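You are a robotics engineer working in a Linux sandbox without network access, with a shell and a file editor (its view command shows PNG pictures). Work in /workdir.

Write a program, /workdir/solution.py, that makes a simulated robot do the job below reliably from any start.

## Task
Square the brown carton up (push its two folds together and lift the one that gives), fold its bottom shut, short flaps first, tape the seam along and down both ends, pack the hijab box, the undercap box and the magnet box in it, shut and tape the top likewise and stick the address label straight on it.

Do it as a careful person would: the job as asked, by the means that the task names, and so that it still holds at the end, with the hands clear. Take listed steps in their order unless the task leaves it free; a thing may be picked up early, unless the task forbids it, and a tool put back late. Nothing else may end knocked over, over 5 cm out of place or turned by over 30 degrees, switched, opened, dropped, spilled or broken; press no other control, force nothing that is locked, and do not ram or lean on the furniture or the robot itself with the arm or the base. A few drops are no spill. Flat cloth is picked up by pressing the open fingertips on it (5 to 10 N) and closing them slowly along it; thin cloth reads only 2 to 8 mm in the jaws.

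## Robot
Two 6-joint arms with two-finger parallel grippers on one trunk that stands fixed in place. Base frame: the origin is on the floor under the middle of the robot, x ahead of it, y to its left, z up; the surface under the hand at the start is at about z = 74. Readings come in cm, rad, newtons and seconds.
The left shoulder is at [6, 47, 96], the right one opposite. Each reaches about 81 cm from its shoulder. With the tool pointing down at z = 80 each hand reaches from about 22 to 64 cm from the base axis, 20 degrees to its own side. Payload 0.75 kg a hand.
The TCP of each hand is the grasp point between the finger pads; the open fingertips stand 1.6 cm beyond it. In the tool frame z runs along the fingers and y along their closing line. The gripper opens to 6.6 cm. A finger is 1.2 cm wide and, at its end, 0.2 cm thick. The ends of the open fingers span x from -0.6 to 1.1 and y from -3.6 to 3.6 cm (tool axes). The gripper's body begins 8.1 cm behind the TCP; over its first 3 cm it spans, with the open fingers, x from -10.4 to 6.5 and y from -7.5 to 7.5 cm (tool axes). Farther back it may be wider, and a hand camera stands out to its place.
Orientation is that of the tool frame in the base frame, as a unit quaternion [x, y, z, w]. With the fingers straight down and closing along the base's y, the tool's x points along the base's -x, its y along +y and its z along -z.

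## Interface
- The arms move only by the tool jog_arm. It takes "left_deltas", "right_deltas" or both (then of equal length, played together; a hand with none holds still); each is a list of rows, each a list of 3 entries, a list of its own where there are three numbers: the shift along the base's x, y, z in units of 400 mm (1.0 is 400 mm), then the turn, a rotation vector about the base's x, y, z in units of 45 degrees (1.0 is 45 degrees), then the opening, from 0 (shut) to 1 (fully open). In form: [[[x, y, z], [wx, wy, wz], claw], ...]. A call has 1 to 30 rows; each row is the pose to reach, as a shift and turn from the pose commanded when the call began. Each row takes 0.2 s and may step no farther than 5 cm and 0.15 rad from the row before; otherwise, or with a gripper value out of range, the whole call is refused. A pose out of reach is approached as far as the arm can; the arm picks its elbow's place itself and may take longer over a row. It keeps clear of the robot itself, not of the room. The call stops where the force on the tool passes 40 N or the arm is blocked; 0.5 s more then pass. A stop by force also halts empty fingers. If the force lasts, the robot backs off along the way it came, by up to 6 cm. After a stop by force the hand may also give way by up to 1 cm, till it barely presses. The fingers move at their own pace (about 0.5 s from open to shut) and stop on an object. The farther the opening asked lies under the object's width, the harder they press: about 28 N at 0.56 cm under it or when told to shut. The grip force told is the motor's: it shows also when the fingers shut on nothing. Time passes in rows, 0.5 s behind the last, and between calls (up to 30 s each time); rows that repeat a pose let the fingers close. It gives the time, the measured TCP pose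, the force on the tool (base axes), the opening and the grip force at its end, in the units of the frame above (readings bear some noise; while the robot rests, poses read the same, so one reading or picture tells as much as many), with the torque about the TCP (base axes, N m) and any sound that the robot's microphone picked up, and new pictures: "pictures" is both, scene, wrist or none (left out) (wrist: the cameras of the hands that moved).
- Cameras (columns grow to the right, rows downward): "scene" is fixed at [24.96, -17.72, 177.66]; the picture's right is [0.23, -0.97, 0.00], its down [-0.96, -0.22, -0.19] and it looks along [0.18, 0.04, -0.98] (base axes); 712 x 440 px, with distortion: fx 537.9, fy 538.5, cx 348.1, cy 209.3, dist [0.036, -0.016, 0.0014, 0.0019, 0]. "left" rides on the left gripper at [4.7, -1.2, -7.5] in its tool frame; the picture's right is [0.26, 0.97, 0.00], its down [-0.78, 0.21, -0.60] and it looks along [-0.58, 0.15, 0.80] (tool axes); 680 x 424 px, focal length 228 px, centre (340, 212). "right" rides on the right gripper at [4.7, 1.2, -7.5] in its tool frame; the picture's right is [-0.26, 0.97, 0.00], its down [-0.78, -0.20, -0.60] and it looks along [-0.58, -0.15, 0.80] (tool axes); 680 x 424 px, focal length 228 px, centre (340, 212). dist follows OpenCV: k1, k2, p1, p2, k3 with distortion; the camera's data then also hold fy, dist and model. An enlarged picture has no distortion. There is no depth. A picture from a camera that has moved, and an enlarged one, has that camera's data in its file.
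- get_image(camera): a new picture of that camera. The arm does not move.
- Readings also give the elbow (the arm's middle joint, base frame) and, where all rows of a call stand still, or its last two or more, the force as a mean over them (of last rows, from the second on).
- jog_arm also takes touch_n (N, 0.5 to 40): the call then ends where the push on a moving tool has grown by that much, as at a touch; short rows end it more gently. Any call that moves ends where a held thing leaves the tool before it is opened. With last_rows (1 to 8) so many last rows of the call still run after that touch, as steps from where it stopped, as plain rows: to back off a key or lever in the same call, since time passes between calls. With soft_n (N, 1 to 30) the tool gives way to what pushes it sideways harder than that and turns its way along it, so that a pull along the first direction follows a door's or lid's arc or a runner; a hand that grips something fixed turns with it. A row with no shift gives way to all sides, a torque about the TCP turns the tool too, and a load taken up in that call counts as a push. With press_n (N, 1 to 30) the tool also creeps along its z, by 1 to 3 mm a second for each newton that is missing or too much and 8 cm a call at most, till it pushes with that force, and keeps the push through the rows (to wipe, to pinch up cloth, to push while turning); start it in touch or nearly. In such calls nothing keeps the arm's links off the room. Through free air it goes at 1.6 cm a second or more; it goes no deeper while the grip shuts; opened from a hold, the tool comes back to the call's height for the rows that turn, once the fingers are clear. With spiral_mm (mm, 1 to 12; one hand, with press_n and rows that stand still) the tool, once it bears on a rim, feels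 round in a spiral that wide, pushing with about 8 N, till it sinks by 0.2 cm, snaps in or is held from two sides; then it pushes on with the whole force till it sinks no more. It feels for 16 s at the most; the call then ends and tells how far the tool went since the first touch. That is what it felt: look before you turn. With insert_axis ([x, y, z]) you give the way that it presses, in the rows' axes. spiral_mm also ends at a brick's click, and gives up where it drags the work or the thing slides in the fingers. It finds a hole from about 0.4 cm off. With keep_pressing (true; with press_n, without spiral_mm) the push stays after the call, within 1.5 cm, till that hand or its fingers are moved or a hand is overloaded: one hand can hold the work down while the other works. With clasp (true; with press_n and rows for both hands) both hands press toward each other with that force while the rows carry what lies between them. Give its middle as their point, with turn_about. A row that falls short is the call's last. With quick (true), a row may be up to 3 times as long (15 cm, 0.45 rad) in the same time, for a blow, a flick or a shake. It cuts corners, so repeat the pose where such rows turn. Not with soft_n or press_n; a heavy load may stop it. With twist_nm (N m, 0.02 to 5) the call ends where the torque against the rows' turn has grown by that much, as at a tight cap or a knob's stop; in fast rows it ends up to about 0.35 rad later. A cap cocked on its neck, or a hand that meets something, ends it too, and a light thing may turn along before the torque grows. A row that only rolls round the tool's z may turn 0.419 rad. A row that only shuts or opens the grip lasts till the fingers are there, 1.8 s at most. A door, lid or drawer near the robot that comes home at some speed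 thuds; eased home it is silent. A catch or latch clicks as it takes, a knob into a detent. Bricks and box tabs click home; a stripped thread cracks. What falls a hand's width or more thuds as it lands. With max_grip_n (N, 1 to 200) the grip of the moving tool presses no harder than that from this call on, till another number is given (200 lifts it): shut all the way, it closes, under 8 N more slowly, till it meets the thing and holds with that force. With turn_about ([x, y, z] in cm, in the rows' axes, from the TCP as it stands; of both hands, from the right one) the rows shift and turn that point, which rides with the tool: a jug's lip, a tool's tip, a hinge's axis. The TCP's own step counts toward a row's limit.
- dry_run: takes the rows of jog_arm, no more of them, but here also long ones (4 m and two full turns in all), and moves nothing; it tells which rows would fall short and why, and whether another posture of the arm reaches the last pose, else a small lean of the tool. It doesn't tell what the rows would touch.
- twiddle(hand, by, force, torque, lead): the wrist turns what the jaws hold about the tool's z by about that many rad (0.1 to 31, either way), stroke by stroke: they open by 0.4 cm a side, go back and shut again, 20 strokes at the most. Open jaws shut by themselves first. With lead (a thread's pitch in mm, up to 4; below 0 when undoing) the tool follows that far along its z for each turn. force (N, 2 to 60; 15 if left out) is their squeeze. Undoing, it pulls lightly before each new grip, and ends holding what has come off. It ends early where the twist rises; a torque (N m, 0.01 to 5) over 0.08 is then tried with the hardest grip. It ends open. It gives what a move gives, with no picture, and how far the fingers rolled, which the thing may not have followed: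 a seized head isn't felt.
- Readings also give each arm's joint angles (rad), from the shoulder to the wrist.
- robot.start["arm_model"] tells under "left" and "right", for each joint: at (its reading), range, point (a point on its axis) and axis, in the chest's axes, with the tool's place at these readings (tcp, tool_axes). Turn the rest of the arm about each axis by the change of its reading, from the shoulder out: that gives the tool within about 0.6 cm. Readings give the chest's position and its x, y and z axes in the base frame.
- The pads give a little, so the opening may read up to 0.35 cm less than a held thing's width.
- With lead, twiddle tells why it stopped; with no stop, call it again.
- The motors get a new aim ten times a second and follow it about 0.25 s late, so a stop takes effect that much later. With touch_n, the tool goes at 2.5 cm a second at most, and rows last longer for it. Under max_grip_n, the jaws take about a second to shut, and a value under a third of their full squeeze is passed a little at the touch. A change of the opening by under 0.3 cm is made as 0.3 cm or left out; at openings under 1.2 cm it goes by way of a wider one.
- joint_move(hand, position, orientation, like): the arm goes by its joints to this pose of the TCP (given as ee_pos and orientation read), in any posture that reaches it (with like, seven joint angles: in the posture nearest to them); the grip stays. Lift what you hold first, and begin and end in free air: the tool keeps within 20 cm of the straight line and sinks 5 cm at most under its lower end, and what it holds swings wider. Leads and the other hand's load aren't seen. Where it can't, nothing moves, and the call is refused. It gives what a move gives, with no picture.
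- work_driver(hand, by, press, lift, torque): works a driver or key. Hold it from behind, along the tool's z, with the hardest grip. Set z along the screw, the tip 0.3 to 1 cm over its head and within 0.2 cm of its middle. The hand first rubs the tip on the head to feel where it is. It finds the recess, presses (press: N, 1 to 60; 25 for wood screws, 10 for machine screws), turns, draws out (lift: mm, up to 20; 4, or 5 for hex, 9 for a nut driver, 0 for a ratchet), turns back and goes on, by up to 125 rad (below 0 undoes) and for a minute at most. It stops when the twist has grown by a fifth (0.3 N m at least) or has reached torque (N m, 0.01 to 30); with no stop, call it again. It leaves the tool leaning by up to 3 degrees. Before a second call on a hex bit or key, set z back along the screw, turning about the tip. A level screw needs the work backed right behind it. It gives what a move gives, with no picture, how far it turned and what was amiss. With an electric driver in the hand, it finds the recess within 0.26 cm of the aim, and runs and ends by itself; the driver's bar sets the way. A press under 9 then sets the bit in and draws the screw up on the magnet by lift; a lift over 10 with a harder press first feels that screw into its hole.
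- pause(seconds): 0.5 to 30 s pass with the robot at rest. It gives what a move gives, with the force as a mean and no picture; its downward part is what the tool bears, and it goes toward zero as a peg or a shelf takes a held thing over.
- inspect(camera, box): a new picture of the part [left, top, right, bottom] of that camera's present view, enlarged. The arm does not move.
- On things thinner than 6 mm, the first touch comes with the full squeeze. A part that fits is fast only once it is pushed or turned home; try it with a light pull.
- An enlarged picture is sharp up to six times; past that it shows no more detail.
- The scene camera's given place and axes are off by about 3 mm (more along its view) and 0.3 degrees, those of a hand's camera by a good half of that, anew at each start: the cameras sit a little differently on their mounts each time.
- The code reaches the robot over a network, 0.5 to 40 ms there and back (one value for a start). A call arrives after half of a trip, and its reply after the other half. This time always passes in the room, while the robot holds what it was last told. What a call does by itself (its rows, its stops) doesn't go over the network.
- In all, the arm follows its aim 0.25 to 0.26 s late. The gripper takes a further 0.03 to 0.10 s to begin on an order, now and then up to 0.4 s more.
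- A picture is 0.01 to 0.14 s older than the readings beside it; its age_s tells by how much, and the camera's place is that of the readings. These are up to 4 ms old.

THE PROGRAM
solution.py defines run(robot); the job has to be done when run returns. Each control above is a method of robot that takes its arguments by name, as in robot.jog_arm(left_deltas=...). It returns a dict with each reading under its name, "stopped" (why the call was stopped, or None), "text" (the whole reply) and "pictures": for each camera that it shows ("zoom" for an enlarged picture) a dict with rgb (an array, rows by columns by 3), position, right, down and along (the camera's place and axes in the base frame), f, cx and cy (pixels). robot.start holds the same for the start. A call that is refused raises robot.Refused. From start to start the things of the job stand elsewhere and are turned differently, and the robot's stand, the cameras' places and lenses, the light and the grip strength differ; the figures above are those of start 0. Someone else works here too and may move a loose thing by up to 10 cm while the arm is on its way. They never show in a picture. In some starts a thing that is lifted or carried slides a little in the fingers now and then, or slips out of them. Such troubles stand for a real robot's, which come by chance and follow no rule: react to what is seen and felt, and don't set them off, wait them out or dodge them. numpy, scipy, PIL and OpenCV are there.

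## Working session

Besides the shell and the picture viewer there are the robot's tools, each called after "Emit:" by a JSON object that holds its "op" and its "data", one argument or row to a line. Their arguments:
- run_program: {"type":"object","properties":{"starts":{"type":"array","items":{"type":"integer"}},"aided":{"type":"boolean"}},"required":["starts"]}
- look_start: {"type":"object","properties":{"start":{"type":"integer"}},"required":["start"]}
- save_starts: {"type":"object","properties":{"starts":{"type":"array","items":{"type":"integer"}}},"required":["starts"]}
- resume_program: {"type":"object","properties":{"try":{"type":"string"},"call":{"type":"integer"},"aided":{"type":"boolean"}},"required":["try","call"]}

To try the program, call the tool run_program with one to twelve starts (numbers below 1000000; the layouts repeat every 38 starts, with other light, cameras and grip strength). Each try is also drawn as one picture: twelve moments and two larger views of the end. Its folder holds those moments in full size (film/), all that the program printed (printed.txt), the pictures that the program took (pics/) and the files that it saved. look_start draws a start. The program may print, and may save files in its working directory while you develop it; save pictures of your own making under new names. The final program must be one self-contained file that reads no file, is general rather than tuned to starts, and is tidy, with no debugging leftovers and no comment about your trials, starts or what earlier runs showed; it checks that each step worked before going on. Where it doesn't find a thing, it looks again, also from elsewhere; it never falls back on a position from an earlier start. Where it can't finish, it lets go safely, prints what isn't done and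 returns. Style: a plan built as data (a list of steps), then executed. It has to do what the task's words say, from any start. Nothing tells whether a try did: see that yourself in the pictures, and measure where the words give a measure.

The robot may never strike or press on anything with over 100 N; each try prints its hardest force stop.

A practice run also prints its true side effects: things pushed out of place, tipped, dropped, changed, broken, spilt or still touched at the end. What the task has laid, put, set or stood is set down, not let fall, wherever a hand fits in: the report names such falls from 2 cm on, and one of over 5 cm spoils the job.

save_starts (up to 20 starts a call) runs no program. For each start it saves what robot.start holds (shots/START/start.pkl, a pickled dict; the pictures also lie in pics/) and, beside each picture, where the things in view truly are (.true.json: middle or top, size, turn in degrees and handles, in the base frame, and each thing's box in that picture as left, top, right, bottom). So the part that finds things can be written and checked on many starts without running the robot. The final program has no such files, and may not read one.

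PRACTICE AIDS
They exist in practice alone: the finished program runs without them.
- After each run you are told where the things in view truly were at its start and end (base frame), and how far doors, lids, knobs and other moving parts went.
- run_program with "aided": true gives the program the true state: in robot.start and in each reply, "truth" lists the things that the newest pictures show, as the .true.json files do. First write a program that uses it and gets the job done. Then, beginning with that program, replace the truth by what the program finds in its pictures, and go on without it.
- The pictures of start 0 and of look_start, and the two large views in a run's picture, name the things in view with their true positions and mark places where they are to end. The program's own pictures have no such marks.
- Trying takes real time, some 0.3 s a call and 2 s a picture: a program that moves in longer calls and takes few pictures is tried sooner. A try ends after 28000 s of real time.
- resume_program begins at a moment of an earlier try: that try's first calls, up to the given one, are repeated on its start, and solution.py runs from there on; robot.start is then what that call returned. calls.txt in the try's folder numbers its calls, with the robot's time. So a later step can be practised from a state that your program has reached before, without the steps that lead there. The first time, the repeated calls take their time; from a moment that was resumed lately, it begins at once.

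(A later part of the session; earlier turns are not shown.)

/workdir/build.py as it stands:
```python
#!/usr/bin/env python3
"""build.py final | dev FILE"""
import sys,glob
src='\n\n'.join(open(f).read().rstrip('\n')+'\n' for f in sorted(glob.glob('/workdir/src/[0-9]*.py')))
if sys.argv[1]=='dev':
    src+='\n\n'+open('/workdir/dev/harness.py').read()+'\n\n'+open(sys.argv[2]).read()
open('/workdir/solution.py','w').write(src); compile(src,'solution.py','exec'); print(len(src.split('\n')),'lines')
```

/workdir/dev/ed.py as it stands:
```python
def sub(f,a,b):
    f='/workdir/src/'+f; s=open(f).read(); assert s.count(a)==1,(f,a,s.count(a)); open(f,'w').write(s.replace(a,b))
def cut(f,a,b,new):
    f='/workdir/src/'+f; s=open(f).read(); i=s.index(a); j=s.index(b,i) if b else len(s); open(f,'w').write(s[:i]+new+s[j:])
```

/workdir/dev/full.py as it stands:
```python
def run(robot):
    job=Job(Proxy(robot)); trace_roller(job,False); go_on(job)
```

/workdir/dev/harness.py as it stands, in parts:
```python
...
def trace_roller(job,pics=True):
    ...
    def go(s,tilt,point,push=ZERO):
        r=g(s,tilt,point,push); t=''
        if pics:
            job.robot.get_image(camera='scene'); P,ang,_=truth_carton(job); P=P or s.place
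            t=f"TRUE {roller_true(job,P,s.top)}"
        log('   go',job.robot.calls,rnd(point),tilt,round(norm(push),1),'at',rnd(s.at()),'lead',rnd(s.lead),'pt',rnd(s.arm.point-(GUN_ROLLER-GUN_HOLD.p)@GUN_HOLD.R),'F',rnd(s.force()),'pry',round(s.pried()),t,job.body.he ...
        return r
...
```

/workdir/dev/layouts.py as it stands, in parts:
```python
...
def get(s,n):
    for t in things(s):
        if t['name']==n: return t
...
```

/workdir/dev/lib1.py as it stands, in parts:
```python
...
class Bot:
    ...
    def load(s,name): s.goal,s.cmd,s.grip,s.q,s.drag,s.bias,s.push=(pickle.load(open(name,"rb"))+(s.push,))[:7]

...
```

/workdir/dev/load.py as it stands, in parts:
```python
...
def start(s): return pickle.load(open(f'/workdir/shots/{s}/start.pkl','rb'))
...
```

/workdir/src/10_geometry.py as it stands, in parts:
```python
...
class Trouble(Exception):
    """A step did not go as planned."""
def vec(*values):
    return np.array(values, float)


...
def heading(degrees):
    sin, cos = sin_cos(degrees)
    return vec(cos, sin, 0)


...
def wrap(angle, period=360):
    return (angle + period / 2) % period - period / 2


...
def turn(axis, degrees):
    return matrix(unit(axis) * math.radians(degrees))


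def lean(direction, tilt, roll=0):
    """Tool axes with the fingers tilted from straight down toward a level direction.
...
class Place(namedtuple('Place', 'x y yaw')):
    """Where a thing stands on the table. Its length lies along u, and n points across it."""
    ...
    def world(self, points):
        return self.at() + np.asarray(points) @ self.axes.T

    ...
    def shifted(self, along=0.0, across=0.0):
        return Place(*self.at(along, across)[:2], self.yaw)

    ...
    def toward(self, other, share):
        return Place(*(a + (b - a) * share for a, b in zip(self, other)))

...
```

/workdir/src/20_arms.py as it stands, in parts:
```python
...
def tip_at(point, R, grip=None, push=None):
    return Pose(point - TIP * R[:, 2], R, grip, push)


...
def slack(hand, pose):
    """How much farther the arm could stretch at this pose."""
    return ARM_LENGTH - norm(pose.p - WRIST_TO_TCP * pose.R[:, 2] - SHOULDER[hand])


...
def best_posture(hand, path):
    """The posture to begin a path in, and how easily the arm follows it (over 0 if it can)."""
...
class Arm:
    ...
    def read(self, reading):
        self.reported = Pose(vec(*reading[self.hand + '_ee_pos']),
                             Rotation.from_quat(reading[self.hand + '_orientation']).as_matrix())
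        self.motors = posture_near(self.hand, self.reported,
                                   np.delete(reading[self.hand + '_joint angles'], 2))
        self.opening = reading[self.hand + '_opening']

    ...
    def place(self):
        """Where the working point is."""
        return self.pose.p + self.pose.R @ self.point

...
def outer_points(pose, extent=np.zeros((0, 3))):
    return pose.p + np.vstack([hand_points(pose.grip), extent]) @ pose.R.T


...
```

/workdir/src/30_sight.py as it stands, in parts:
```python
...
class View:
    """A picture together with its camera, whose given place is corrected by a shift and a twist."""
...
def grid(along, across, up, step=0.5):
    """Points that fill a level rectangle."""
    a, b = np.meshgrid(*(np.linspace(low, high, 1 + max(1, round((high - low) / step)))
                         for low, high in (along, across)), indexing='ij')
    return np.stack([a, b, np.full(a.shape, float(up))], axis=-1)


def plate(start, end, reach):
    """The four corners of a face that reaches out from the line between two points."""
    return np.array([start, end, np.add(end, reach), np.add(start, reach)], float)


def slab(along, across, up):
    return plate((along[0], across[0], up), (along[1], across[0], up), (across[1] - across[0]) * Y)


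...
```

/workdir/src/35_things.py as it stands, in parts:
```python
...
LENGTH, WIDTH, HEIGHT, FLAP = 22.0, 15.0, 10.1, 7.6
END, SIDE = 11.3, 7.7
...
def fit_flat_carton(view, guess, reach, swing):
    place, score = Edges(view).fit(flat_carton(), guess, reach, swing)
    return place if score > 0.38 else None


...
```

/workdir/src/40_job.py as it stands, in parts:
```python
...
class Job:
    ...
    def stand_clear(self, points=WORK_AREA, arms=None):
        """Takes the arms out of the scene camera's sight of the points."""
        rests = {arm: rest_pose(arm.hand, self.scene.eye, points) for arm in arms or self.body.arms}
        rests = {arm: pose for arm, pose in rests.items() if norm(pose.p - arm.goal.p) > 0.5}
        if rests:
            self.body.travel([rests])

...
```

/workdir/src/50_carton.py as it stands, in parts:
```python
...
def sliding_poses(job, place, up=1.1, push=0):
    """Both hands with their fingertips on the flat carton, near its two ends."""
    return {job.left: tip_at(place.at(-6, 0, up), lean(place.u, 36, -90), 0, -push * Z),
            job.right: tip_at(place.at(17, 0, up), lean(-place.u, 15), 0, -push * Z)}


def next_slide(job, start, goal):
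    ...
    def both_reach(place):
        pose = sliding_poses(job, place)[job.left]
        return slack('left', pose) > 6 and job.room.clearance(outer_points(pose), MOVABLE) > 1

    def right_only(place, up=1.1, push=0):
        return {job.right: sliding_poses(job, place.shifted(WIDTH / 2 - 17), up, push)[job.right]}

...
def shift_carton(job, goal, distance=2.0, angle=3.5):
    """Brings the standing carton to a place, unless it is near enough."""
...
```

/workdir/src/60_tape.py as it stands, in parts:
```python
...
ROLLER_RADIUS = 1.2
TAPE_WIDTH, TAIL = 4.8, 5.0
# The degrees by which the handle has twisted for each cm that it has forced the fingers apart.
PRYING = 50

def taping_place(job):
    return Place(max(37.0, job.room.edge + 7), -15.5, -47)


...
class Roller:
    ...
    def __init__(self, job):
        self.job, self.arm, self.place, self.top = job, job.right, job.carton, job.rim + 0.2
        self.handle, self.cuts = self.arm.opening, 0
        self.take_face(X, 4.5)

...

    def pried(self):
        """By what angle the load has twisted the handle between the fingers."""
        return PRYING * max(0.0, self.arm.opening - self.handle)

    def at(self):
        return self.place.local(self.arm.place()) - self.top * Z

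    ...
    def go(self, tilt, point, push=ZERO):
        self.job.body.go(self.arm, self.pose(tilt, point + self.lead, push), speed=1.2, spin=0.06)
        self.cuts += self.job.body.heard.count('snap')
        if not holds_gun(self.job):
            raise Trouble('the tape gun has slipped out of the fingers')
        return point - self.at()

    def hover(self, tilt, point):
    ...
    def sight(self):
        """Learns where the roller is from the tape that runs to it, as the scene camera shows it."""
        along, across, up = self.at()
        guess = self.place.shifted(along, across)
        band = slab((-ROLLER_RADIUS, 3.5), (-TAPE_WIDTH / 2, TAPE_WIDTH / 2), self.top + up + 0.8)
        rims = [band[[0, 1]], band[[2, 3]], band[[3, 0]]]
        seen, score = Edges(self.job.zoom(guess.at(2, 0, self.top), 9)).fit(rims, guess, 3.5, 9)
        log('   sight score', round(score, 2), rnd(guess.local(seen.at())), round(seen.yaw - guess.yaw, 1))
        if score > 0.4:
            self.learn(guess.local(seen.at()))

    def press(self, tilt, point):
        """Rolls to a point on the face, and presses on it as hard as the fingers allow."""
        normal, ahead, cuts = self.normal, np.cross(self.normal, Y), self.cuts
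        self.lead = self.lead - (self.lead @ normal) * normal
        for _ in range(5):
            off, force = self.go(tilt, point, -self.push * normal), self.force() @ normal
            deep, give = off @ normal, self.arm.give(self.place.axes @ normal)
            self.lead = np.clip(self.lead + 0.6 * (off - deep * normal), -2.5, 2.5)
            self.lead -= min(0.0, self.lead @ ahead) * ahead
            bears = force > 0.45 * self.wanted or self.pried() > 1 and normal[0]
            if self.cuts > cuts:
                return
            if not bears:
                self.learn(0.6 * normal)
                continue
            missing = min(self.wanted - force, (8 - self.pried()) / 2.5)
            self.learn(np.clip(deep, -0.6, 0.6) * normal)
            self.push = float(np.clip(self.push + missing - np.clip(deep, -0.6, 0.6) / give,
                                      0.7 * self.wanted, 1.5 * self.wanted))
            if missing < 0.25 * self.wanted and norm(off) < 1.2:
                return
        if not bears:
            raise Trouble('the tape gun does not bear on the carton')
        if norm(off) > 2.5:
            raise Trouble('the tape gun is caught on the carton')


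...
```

View /workdir/v/a.png

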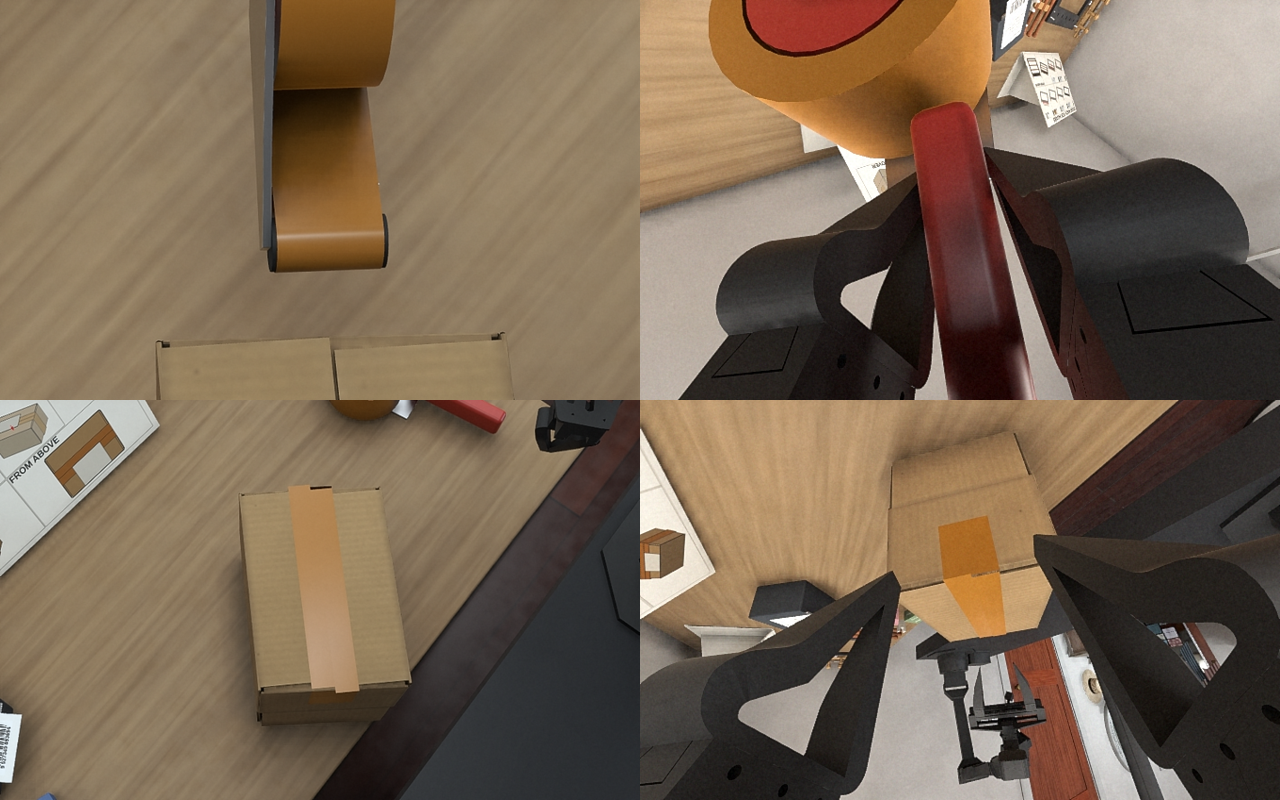

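```bash
cd /workdir/dev; python - <<'E'
from ed import *
sub('60_tape.py',"PRYING = 50","PRYING = 35")
sub('60_tape.py',"""        self.handle, self.cuts = self.arm.opening, 0
""","""        self.handle, self.twist, self.sense, self.cuts = self.arm.opening, 0.0, 1, 0
""")
cut('60_tape.py',"    def pried(self):","    def at(self):",'''    def note_twist(self):
        """Follows the handle as the load twists it between the fingers. The first wall twists it ahead."""
        pried = PRYING * max(0.0, self.arm.opening - self.handle)
        if self.normal[0] < 1 and pried < 1.2:
            self.sense = -1
        self.arm.point = turn(self.job.gun_hold.R[2], self.sense * pried - self.twist) @ self.arm.point
        self.twist = self.sense * pried

''')
sub('60_tape.py',"""            raise Trouble('the tape gun has slipped out of the fingers')
""","""            raise Trouble('the tape gun has slipped out of the fingers')
        self.note_twist()
""")
sub('60_tape.py',"self.pried() > 1 and normal[0]","self.twist * normal[0] > 1")
sub('60_tape.py',"(8 - self.pried()) / 2.5","(6 - abs(self.twist)) / 2")
sub('60_tape.py',"""        band = slab((-ROLLER_RADIUS, 3.5), (-TAPE_WIDTH / 2, TAPE_WIDTH / 2), self.top + up + 0.8)
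""","""        band = plate(vec(-ROLLER_RADIUS, -TAPE_WIDTH / 2, self.top + up),
                     vec(-ROLLER_RADIUS, TAPE_WIDTH / 2, self.top + up), vec(4.7, 0, 3))
""")
E
cd /workdir; grep -n "def plate" -A6 src/30_sight.py; grep -n "def slab" -A6 src/30_sight.py; sed -i "s/round(s.pried())/round(s.twist)/; s/def sight(s): p=s.arm.point; si(s); log(\"   sight\",rnd(s.arm.point-p))/def sight(s): p=s.at(); si(s); log('   sight was',rnd(p),'now',rnd(s.at()),'TRUE',roller_true(s.job,truth_carton(s.job)[0] or s.place,s.top))/" dev/harness.py; ./lg 131_start5 170 | tail -42
```

```text
118:def plate(start, end, reach):
119-    """The four corners of a face that reaches out from the line between two points."""
120-    return np.array([start, end, np.add(end, reach), np.add(start, reach)], float)
121-
122-
123-def slab(along, across, up):
124-    return plate((along[0], across[0], up), (along[1], across[0], up), (across[1] - across[0]) * Y)
123:def slab(along, across, up):
124-    return plate((along[0], across[0], up), (along[1], across[0], up), (across[1] - across[0]) * Y)
125-
126-
127-def sides(face, drop):
128-    return [plate(a, b, -drop * Z) for a, b in zip(face, np.roll(face, -1, axis=0))]
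129-
   flat [40.2 -10.1 -153.8] TRUE None
   flat [40.4 -10.2 -153.9] TRUE None
   flat [40.2 -10.1 -153.4] TRUE None
   flat [40.1 -10.2 -153.5] TRUE None
   flat [40.1 -10.2 -153.9] TRUE None
   flat [40.2 -10.2 -153.4] TRUE None
   flat [40 -10.1 -153.6] TRUE None
   flat [40.2 -10.2 -153.3] TRUE None
XX call 205 Trouble(the flat carton does not slide into place) slide_flat_carton:1536 < square_up:1609
   flat [40.2 -10.2 -153.3] TRUE None
   flat [40.1 -10.1 -153.5] TRUE None
   flat [40.2 -10.1 -153.7] TRUE None
   flat [40 -10.1 -153.2] TRUE None
   flat [40.2 -10.3 -153.3] TRUE None
   flat [40 -10.3 -153.5] TRUE None
   flat [40.2 -10.2 -153.3] TRUE None
   flat [40.1 -10.3 -153.7] TRUE None
   flat [40.2 -10.2 -153.8] TRUE None
   flat [40.1 -10.3 -154.4] TRUE None
   flat [40.2 -10.2 -153.6] TRUE None
   flat [40.1 -10.3 -154] TRUE None
   flat [40.2 -10.3 -153.3] TRUE None
   flat [40.2 -10.2 -153.3] TRUE None
   flat [40.4 -10 -153.7] TRUE None
XX call 262 Trouble(the flat carton does not slide into place) slide_flat_carton:1536 < square_up:1609
   flat [40.3 -9.8 -153.4] TRUE None
   flat [40.3 -9.7 -153.8] TRUE None
   flat [40.3 -9.8 -153.4] TRUE None
   flat [40.3 -9.8 -153.3] TRUE None
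   flat [40.1 -10.2 -153.5] TRUE None
   flat [40.1 -10.3 -153.8] TRUE None
   flat [40 -10.2 -153.4] TRUE None
   flat [40.2 -10.3 -153.7] TRUE None
   flat [40.2 -10.2 -153.3] TRUE None
   flat [40 -10.2 -153.2] TRUE None
   flat [40.2 -10.1 -153.7] TRUE None
   flat [40 -10.1 -153.6] TRUE None
   flat [40.2 -10.2 -153.9] TRUE None
   flat [40 -10.1 -153.8] TRUE None
   flat [40.2 -10.2 -153.9] TRUE None
XX call 319 Trouble(the flat carton does not slide into place) slide_flat_carton:1536 < square_up:1609
END [square the carton up] 586
```

```bash
cd /workdir/dev; python - <<'E'
from ed import *
sub('60_tape.py',"rims = [band[[0, 1]], band[[2, 3]], band[[3, 0]]]","rims = [band[[0, 1]], band[[1, 2]], band[[3, 0]]]")
sub('50_carton.py',"lean(place.u, 36, -90), 0, -push * Z),","lean(heading(-65), 36, -90), 0, -push * Z),")
sub('50_carton.py',"lean(-place.u, 15), 0, -push * Z)}","lean(heading(75), 15), 0, -push * Z)}")
E
cat layouts.py | head -20; cat > t68.py <<'E'
exec(open('/workdir/dev/load.py').read())
class J: left='left'; right='right'
j=J()
for s in range(38):
    c=get(s,'brown carton'); c=c[0] if isinstance(c,list) else c
    P=Place(*c['centre'][:2],c['yaw']); P=P._replace(yaw=-100+wrap(P.yaw+100))
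    edge={1:30,15:30,29:30,31:30,26:35}.get(s,25); goal=Place(max(40,edge+9),min(P.y,-13) if P.y>-17 else -17,-90)
    ways=[P.toward(goal,a)._replace(yaw=P.yaw) for a in np.linspace(0,1,9)]
    first=next((i for i,p in enumerate(ways) if slack('left',sliding_poses(j,p)['left'])>6),None)
    S=ways[min((first if first is not None else 8)+(first!=0),8)]
    ws=[sliding_poses(j,S.toward(goal,a)) for a in np.linspace(0,1,6)]
    r=sliding_poses(j,P.shifted(WIDTH/2-17))['right']
    print(s,np.round(P),first,'ease',[round(float(best_posture(h,[w[h] for w in ws])[1]),2) for h in('left','right')],round(best_posture('right',[r])[1],2),'tip over edge',round(min(w['right'].p[0] for w in ws)-edge,1),'gap',round(min(spatial.distance.cdist(outer_points(w['left']),outer_points(w['right'])).min() for w in ws)),'lowx',round(min(outer_points(w['right'])[:,0].min() for w in ws)))
E
python t68.py
```

```text
import json,glob,pickle,numpy as np,cv2,math
def things(s):
    o={}
    for f in sorted(glob.glob(f'/workdir/shots/{s}/pics/*.true.json')):
        for t in json.load(open(f))['things']:
            o[(t['name'],tuple(t.get('centre',t.get('top'))))]=t
    return list(o.values())
def get(s,n):
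    for t in things(s):
        if t['name']==n: return t
if __name__=='__main__':
    k=2.1; W,H=int(125*k),int(75*k)
    im=np.full((H*7,W*6,3),255,np.uint8)
    names=set()
    for s in range(38):
        ox,oy=(s%6)*W,(s//6)*H
        P=lambda x,y:(int(ox+(55-y)*k),int(oy+(88-x)*k))
        cv2.rectangle(im,(ox,oy),(ox+W,oy+H),(0,0,0),1); cv2.putText(im,str(s),(ox+3,oy+12),0,.45,(0,0,0))
        cv2.line(im,P(26,55),P(26,-70),(200,200,200)); cv2.line(im,P(20,0),P(80,0),(220,220,220))
        for t in things(s):
0 [ 46. -25. -86.] 8 ease [0.14, 0.32] 0.45 tip over edge 14.9 gap 14 lowx 31
1 [ 48.  -6. -75.] 0 ease [0.14, 0.31] 0.33 tip over edge 9.9 gap 14 lowx 31
2 [ 37. -14. -84.] 0 ease [0.11, 0.28] 0.27 tip over edge 13.3 gap 14 lowx 30
3 [ 44. -16. -90.] 4 ease [0.16, 0.31] 0.4 tip over edge 14.9 gap 14 lowx 31
4 [ 46.  -7. -78.] 0 ease [0.14, 0.31] 0.4 tip over edge 14.9 gap 14 lowx 31Traceback (most recent call last):
  File "/workdir/dev/t68.py", line 6, in <module>
    P=Place(*c['centre'][:2],c['yaw']); P=P._replace(yaw=-100+wrap(P.yaw+100))
             ~^^^^^^^^^^
TypeError: 'NoneType' object is not subscriptable
```

```bash
cd /workdir/dev; python - <<'E'
s=open('t68.py').read()
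s=s.replace("""    c=get(s,'brown carton'); c=c[0] if isinstance(c,list) else c
    P=Place(*c['centre'][:2],c['yaw']); P=P._replace(yaw=-100+wrap(P.yaw+100))
""","""    c=get(s,'brown carton')
    if c: P=Place(*c['centre'][:2],c['yaw']); P=P._replace(yaw=-100+wrap(P.yaw+100))
    else: P=fit_flat_carton(View(start(s)['pictures']['scene']),Place(43,-16,-100),18,50)
    if not P: print(s,'none'); continue
""").replace("print(s,np.round(P),first,","print(s,np.round(P),first,'slack',round(min(slack('left',w['left']) for w in ws),1),")
open('t68.py','w').write(s)
E
python t68.py
```

```text
0 [ 46. -25. -86.] 8 slack 5.9 ease [0.14, 0.32] 0.45 tip over edge 14.9 gap 14 lowx 31
1 [ 48.  -6. -75.] 0 slack 9.2 ease [0.14, 0.31] 0.33 tip over edge 9.9 gap 14 lowx 31
2 [ 37. -14. -84.] 0 slack 8.1 ease [0.11, 0.28] 0.27 tip over edge 13.3 gap 14 lowx 30
3 [ 44. -16. -90.] 4 slack 6.3 ease [0.16, 0.31] 0.4 tip over edge 14.9 gap 14 lowx 31
4 [ 46.  -7. -78.] 0 slack 9.2 ease [0.14, 0.31] 0.4 tip over edge 14.9 gap 14 lowx 31
5 [  54.  -14. -141.] None slack 4.2 ease [0.07, 0.06] 0.44 tip over edge 1.6 gap 11 lowx 18
6 [ 44. -18. -94.] None slack 5.7 ease [0.13, 0.29] 0.39 tip over edge 13.7 gap 14 lowx 30
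7 [ 36. -13. -75.] 0 slack 9.2 ease [0.05, 0.31] 0.3 tip over edge 14.9 gap 14 lowx 31
8 [  46.  -12. -109.] 3 slack 6.5 ease [0.15, 0.25] 0.41 tip over edge 12.2 gap 14 lowx 29
9 [ 44. -10. -90.] 0 slack 8.9 ease [0.15, 0.31] 0.44 tip over edge 14.9 gap 14 lowx 31
10 [ 39. -12. -86.] 0 slack 9.2 ease [0.1, 0.31] 0.33 tip over edge 14.9 gap 14 lowx 31
11 [ 42.  -7. -58.] 0 slack 9.2 ease [0.02, 0.31] 0.43 tip over edge 14.9 gap 14 lowx 31
12 [  43.  -14. -113.] 5 slack 6.3 ease [0.16, 0.19] 0.32 tip over edge 8.9 gap 14 lowx 25
13 [ 39. -13. -82.] 0 slack 9.1 ease [0.13, 0.31] 0.34 tip over edge 14.9 gap 14 lowx 31
14 [ 50. -20. -71.] 8 slack 5.9 ease [0.14, 0.32] 0.43 tip over edge 14.9 gap 14 lowx 31
15 [ 49. -10. -90.] 0 slack 6.2 ease [0.15, 0.31] 0.42 tip over edge 9.9 gap 14 lowx 31
16 [ 44. -25. -90.] None slack 5.9 ease [0.14, 0.32] 0.4 tip over edge 14.9 gap 14 lowx 31
17 [ 38.  -8. -91.] 0 slack 9.2 ease [0.03, 0.28] 0.34 tip over edge 13.1 gap 14 lowx 30
18 [  45.  -11. -105.] 0 slack 6.3 ease [0.15, 0.31] 0.42 tip over edge 14.9 gap 14 lowx 31
19 [ 37. -12. -87.] 0 slack 9.2 ease [0.06, 0.26] 0.28 tip over edge 12.6 gap 14 lowx 29
20 [ 48. -13. -94.] 4 slack 7.1 ease [0.15, 0.31] 0.48 tip over edge 14.9 gap 14 lowx 31
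21 [ 48. -11. -87.] 1 slack 6.9 ease [0.15, 0.31] 0.43 tip over edge 14.9 gap 14 lowx 31
22 [ 39.  -7. -85.] 0 slack 9.2 ease [0.0, 0.31] 0.37 tip over edge 14.9 gap 14 lowx 31
23 [ 45. -19. -74.] 7 slack 5.9 ease [0.14, 0.32] 0.45 tip over edge 14.9 gap 14 lowx 31
24 [ 51. -21. -86.] 8 slack 5.9 ease [0.14, 0.32] 0.48 tip over edge 14.9 gap 14 lowx 31
25 [ 34. -24. -82.] 8 slack 5.9 ease [0.14, 0.32] 0.22 tip over edge 14.9 gap 14 lowx 31
26 [ 49.  -8. -80.] 0 slack 6.9 ease [0.18, 0.39] 0.35 tip over edge 8.9 gap 14 lowx 35
27 [  47.  -13. -102.] 4 slack 6.9 ease [0.15, 0.29] 0.46 tip over edge 14.0 gap 14 lowx 31
28 [ 42. -12. -60.] 0 slack 9.2 ease [0.12, 0.31] 0.47 tip over edge 14.9 gap 14 lowx 31
29 [  45.   -9. -100.] 0 slack 8.6 ease [0.15, 0.31] 0.45 tip over edge 9.9 gap 14 lowx 31
30 [ 40. -10. -80.] 0 slack 9.2 ease [0.07, 0.31] 0.4 tip over edge 14.9 gap 14 lowx 31
31 [ 54. -16. -95.] 8 slack 6.1 ease [0.15, 0.28] 0.37 tip over edge 8.4 gap 14 lowx 30
32 [ 33. -23. -85.] 8 slack 5.9 ease [0.14, 0.32] 0.19 tip over edge 14.9 gap 14 lowx 31
33 [ 44. -10. -90.] 0 slack 8.9 ease [0.15, 0.31] 0.44 tip over edge 14.9 gap 14 lowx 31
34 [  47.  -12. -128.] 8 slack 6.1 ease [0.15, 0.11] 0.41 tip over edge 4.4 gap 12 lowx 21
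35 [ 39. -21. -79.] 7 slack 5.9 ease [0.14, 0.32] 0.31 tip over edge 14.9 gap 14 lowx 31
36 [ 48. -19. -94.] None slack 5.7 ease [0.14, 0.29] 0.47 tip over edge 13.8 gap 14 lowx 30
37 [  44.  -30. -102.] None slack 5.1 ease [0.11, 0.25] 0.37 tip over edge 11.4 gap 14 lowx 28
```

```bash
cd /workdir/dev; python - <<'E'
from ed import *
sub('50_carton.py',"tip_at(place.at(-6, 0, up), lean(heading(-65)","tip_at(place.at(-6, -3.5, up), lean(heading(-65)")
sub('50_carton.py',"tip_at(place.at(17, 0, up), lean(heading(75)","tip_at(place.at(17, 3, up), lean(heading(75)")
sub('50_carton.py',"place.shifted(WIDTH / 2 - 17), up, push)","place.shifted(WIDTH / 2 - 17, -3), up, push)")
sub('50_carton.py',"slack('left', pose) > 6 and","slack('left', pose) > 5.5 and")
E
sed -i 's/>6)/>5.5)/; s/WIDTH\/2-17)/WIDTH\/2-17,-3)/' t68.py; python t68.py | awk '{print}' | grep -E "^(5|7|11|17|22|34|37|36|25) "; cd ..; ./lg 131_start6 150 | grep -n "XX\|label" | head; python build.py dev dev/full.py
```

```text
5 [  54.  -14. -141.] 6 slack 6.6 ease [0.1, 0.12] 0.44 tip over edge 5.3 gap 13 lowx 22
7 [ 36. -13. -75.] 0 slack 11.1 ease [0.03, 0.37] 0.3 tip over edge 17.9 gap 16 lowx 34
11 [ 42.  -7. -58.] 0 slack 11.1 ease [-0.01, 0.34] 0.43 tip over edge 17.9 gap 16 lowx 34
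17 [ 38.  -8. -91.] 0 slack 11.1 ease [-0.04, 0.34] 0.34 tip over edge 16.1 gap 16 lowx 33
22 [ 39.  -7. -85.] 0 slack 11.1 ease [-0.06, 0.37] 0.37 tip over edge 17.9 gap 16 lowx 34
25 [ 34. -24. -82.] 4 slack 6.3 ease [0.16, 0.37] 0.22 tip over edge 17.9 gap 16 lowx 34
34 [  47.  -12. -128.] 1 slack 6.5 ease [0.08, 0.26] 0.41 tip over edge 12.3 gap 15 lowx 29
36 [ 48. -19. -94.] 5 slack 6.2 ease [0.16, 0.37] 0.47 tip over edge 17.9 gap 16 lowx 34
37 [  44.  -30. -102.] 7 slack 7.5 ease [0.19, 0.3] 0.37 tip over edge 14.3 gap 15 lowx 31
6:XX call 63 Trouble(the hijab box is no longer where it was) take_box:2318 < make_room:2409
70:XX call 311 Trouble(the tape gun is caught on the carton) press:2021 < run_tape:2073 < tape_seam:2133
114:XX call 426 Trouble(the tape does not cover the seam and both ends) tape_seam:2136
238:>> 18 stick the label on call 779 t=1467
241:XX call 798 Trouble(the label does not hang from the fingers) stick_label:2559 < label_carton:2587
245:>> 19 see that the label is straight call 852 t=1587
247:   label [0.4 2.7 0] 2
2862 lines
```

```bash
cd /workdir; cat src/80_label.py; ./lg 131_start6 170 | tail -22
```

```text
# --------------------------------------------------------------------------------------------
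# The label
# --------------------------------------------------------------------------------------------

LABEL_HOLD = 1.6
LABEL_SPOT = (-0.5, 2.7)
RUBBING_FORCE = 8

# Where the label's far end hangs, from the fingertips that hold it.
LABEL_DROOP = vec(6.6, 0, -6.0)


def fit_label(view, guess, up, reach):
    place, score = Edges(view, WHITE).fit(label_face(up), guess, reach, 4 * reach)
    return place if score > 0.35 else None


def take_label(job):
    """Pinches the label's free end and peels it off its feeder."""
    body, arm = job.body, job.left
    find_label(job)
    label = job.label

    def path(tilt, roll):
        return [tip_at(label.at(along + LABEL_HOLD - LABEL_SIZE[0] / 2, 0, FEEDER_HEIGHT + up),
                       lean(label.u, tilt, roll), 0.5) for along, up in ((-5.5, 7), (-4, 0), (0, 0))]

    paths = [path(tilt, roll) for tilt in (68, 60, 52) for roll in (-90, 90)]
    roomy = [poses for poses in paths if min(
        job.room.clearance(outer_points(pose), ['label', 'feeder']) for pose in poses) > 0.8]
    above, before, pinch = easiest('left', roomy or paths[-2:])
    body.reach(arm, above, before, pinch)
    body.go(arm, before)
    body.settle(arm)
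    seen = fit_label(job.look(), label, FEEDER_HEIGHT, 2)
    if not seen or not seen.near(label, 1.2, 5):
        body.go(arm, above)
        raise Trouble('the label is no longer where it was')
    body.go(arm, pinch, speed=1)
    body.settle(arm)
    body.go(arm, Pose(grip=0), hold=5, max_grip_n=200)
    arm.carry(TIP * Z, 0.0, ZERO, (label.axes @ LABEL_DROOP @ pinch.R)[None])
    job.held = 'label'
    body.go(arm, *(Pose(pinch.p + along * label.u + up * Z) for along, up in ((0, 1.5), (-2.6, 5), (-9.6, 12))),
            speed=1)


def hanging_label(view, tip, yaw):
    """The place of the far end of the label that hangs from the fingertips, or None."""
    end, back = vec(0, LABEL_SIZE[1] / 2, tip[2] - TABLE + LABEL_DROOP[2]), vec(-1, 0, 1)
    corners = [end * (1, side, 1) for side in (1, -1)]
    edges = [np.array(corners)] + [np.array([corner, corner + back]) for corner in corners]
    place, score = Edges(view, WHITE).fit(edges, Place(*tip[:2], yaw).shifted(LABEL_DROOP[0]), 3.5, 20)
    return place if score > 0.5 else None


def dab(job, arm, pose):
    """Lifts the fingertips and presses them down on a spot."""
    job.body.go(arm, Pose(arm.goal.p * (1, 1, 0) + (pose.p[2] + 1.5) * Z, push=ZERO),
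                moved(pose, 1.5 * Z), speed=2)
    for _ in range(3):
        job.body.go(arm, pose._replace(push=-RUBBING_FORCE * Z), speed=1)
        deep = arm.lag()[2]
        pose = moved(pose, -deep * Z)
        if abs(deep) < 0.25:
            break


def stick_label(job):
    """Lays the label on the carton, pins its far end, lets go and presses it down all over."""
    body, left, right, top = job.body, job.left, job.right, job.rim + 0.2
    spot = job.carton.shifted(*LABEL_SPOT)

    def holding(place, along, up, grip=0):
        return tip_at(place.at(along, 0, top + up), lean(place.u, 68, -90), grip)

    def pressing(along, grip, up=0.0):
        return tip_at(spot.at(along, 0, top + up), lean(-spot.u, 25), grip)

    hand = spot
    body.reach(left, holding(hand, -1, 12), holding(hand, -3, 1.6))
    confirm_carton(job)
    for _ in range(3):
        body.go(left, holding(hand, -1, 8.5), speed=2)
        body.settle(left)
        end = hanging_label(job.zoom(spot.at(up=top), 13), left.place(), hand.yaw)
        if not end:
            raise Trouble('the label does not hang from the fingers')
        log('   hanging', rnd(spot.local(end.at())), round(end.yaw - spot.yaw, 1))
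        askew, aside = wrap(end.yaw - spot.yaw), spot.local(end.at())[1]
        if abs(askew) < 1.2 and abs(aside) < 0.4:
            break
        hand = hand.shifted(0, (LABEL_DROOP[0] - 1) * sin_cos(askew)[0] - aside)._replace(yaw=hand.yaw - askew)
    body.go(left, *(holding(hand, along, up) for along, up in ((-1, 6.5), (-2, 4.5), (-2.7, 2.8), (-3, 1.6))),
            speed=1)
    body.reach(right, pressing(4.6, 0.5, 8), pressing(-4.8, 0.5))
    body.go(right, pressing(4.6, 0.5, 3))
    body.settle(right)
    dab(job, right, pressing(4.6, 0.5))
    left.empty()
    job.held = None
    body.go(left, Pose(grip=0.15), hold=2)
    body.go(left, holding(hand, -7, 1.6, 0.15), holding(hand, -13, 4, 0.15), holding(hand, -15, 12, 0.15), speed=1)
    for grip, sense in ((0.3, -1), (0.9, 1)):
        for along in sense * np.linspace(-4.8, 4.8, 5):
            dab(job, right, pressing(along, grip))
    body.go(right, Pose(push=ZERO), pressing(4.8, 0.9, 10))


def label_carton(job):
    if job.held:
        find_carton(job)
    else:
        shift_carton(job, job.standing, 4, 8)
        take_label(job)
    stick_label(job)


def check_label(job):
    find_carton(job)
    spot = job.carton.shifted(*LABEL_SPOT)
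    label = job.find('label', lambda view: fit_label(view, spot, job.rim + 0.2, 4), spot.at(up=job.rim), 13)
    log('   label', rnd(job.carton.local(label.at())), round(label.yaw - spot.yaw, 1))
    if not label.near(spot, 3, 5):
        raise Trouble('the label is not straight')
   go 746 [-12.5 0 -4.2] 46 3.4 at [-12.2 -0 -4.4] lead [0 -0.4 -0.8] pt [-0.1 0.2 1.5] F [-4.3 -0.4 2.2] pry 3  heard: rip
   !! call 747  heard: snap rip snap
   go 747 [-12.5 0 -4.8] 39 3.4 at [-12.3 -0.1 -4.9] lead [0 -0.4 -0.6] pt [-0.4 0.4 1.4] F [-4.3 -0.8 2.9] pry 4  heard: snap rip snap
   go 748 [-15 0 -4.8] 39 0 at [-14.6 0.2 -4.6] lead [0 -0.3 -0.6] pt [-0.4 0.4 1.4] F [-0.7 0.2 2.6] pry 4  
   gun hold True [-0.6 0 0] 0.7 2.18
   gun_sits_well True TRUE droop 2 centre [0.4 0.4 3] handle [-8.9 -1.5 2.7]
   stand ([35.1 -9.2 -48] (90 90 90 90 0)) TRUE [35.5 -9.2 -48] {} (79.2 90)
   tape [###################### ######################]
   tape [########## ##########]
   tape [########## ##########]
>> 17 see that the tape gun is back call 777 t=1463
>> 18 stick the label on call 779 t=1467
   stand ([35.2 -9.2 -48.6] (90 90 90 90 0)) TRUE [35.5 -9.2 -48] {} (79.2 90)
   confirm [0.1 -2.2 0] -4 0.17 0.16
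XX call 798 Trouble(the label does not hang from the fingers) stick_label:2559 < label_carton:2587
   stand ([35.2 -9.2 -48.6] (90 90 90 90 0)) TRUE [35.5 -9.2 -48] {} (79.2 90)
   confirm [-0.1 -0.1 0] 1 0.49 0.49
   hanging [6.8 -0.2 0] 0.9
>> 19 see that the label is straight call 852 t=1587
   stand ([35.1 -9.2 -48.5] (90 90 90 90 0)) TRUE [35.5 -9.2 -48] {} (79.2 90)
   label [0.4 2.7 0] 2
END [] 1607.5
```

```bash
cd /workdir/dev; python - <<'E'
from ed import *
sub('50_carton.py',"lean(heading(-65), 36","lean(heading(-80), 36")
sub('80_label.py',"shift_carton(job, job.standing, 4, 8)","shift_carton(job, taping_place(job), 5, 8)")
sub('80_label.py',"""    hand = spot
""","""    hand = spot
    job.stand_clear(spot.world(grid((-END, END), (-SIDE, SIDE), top, 3).reshape(-1, 3)), [right])
""")
E
python t68.py | awk '{print}' | grep -E "^(5|7|11|17|22|34|37|36|25) "; cd ..;  python build.py dev dev/full.py; cat sm
```

```text
5 [  54.  -14. -141.] 8 slack 6.5 ease [0.17, 0.09] 0.44 tip over edge 3.5 gap 14 lowx 20
7 [ 36. -13. -75.] 0 slack 10.3 ease [0.13, 0.37] 0.3 tip over edge 17.9 gap 16 lowx 34
11 [ 42.  -7. -58.] 0 slack 10.3 ease [0.16, 0.34] 0.43 tip over edge 17.9 gap 16 lowx 34
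17 [ 38.  -8. -91.] 0 slack 10.3 ease [0.14, 0.34] 0.34 tip over edge 16.1 gap 16 lowx 33
22 [ 39.  -7. -85.] 0 slack 10.3 ease [0.13, 0.37] 0.37 tip over edge 17.9 gap 16 lowx 34
25 [ 34. -24. -82.] 5 slack 6.2 ease [0.15, 0.37] 0.22 tip over edge 17.9 gap 16 lowx 34
34 [  47.  -12. -128.] 3 slack 6.3 ease [0.16, 0.22] 0.41 tip over edge 10.4 gap 15 lowx 27
36 [ 48. -19. -94.] 7 slack 6.9 ease [0.18, 0.35] 0.47 tip over edge 16.8 gap 16 lowx 33
37 [  44.  -30. -102.] 8 slack 6.7 ease [0.17, 0.3] 0.37 tip over edge 14.3 gap 16 lowx 31
2863 lines
#!/bin/bash
# sm run : compact summary of all starts of a run
for d in /workdir/runs/$1*; do echo "$(basename $d): $(grep -c . $d/log.txt) lines; $(grep '^END' $d/log.txt | cut -c1-80)"; grep -E '^(XX|>>)|!!' $d/log.txt | grep -Ev 'heard: (rip|snap)$' | awk '/^>>/{s=$2" "$(NF-2);next}{print "  [" s "] " $0}' | sed -E "s/; the commanded pose is now the measured one//g; s/ \(the readings are from after the stop\)//g; s/the force on the tool passed its limit at 40 N/F40/g; s/'//g; s/ +/ /g" | cut -c1-${2:-150} | head -${3:-12}; done
```

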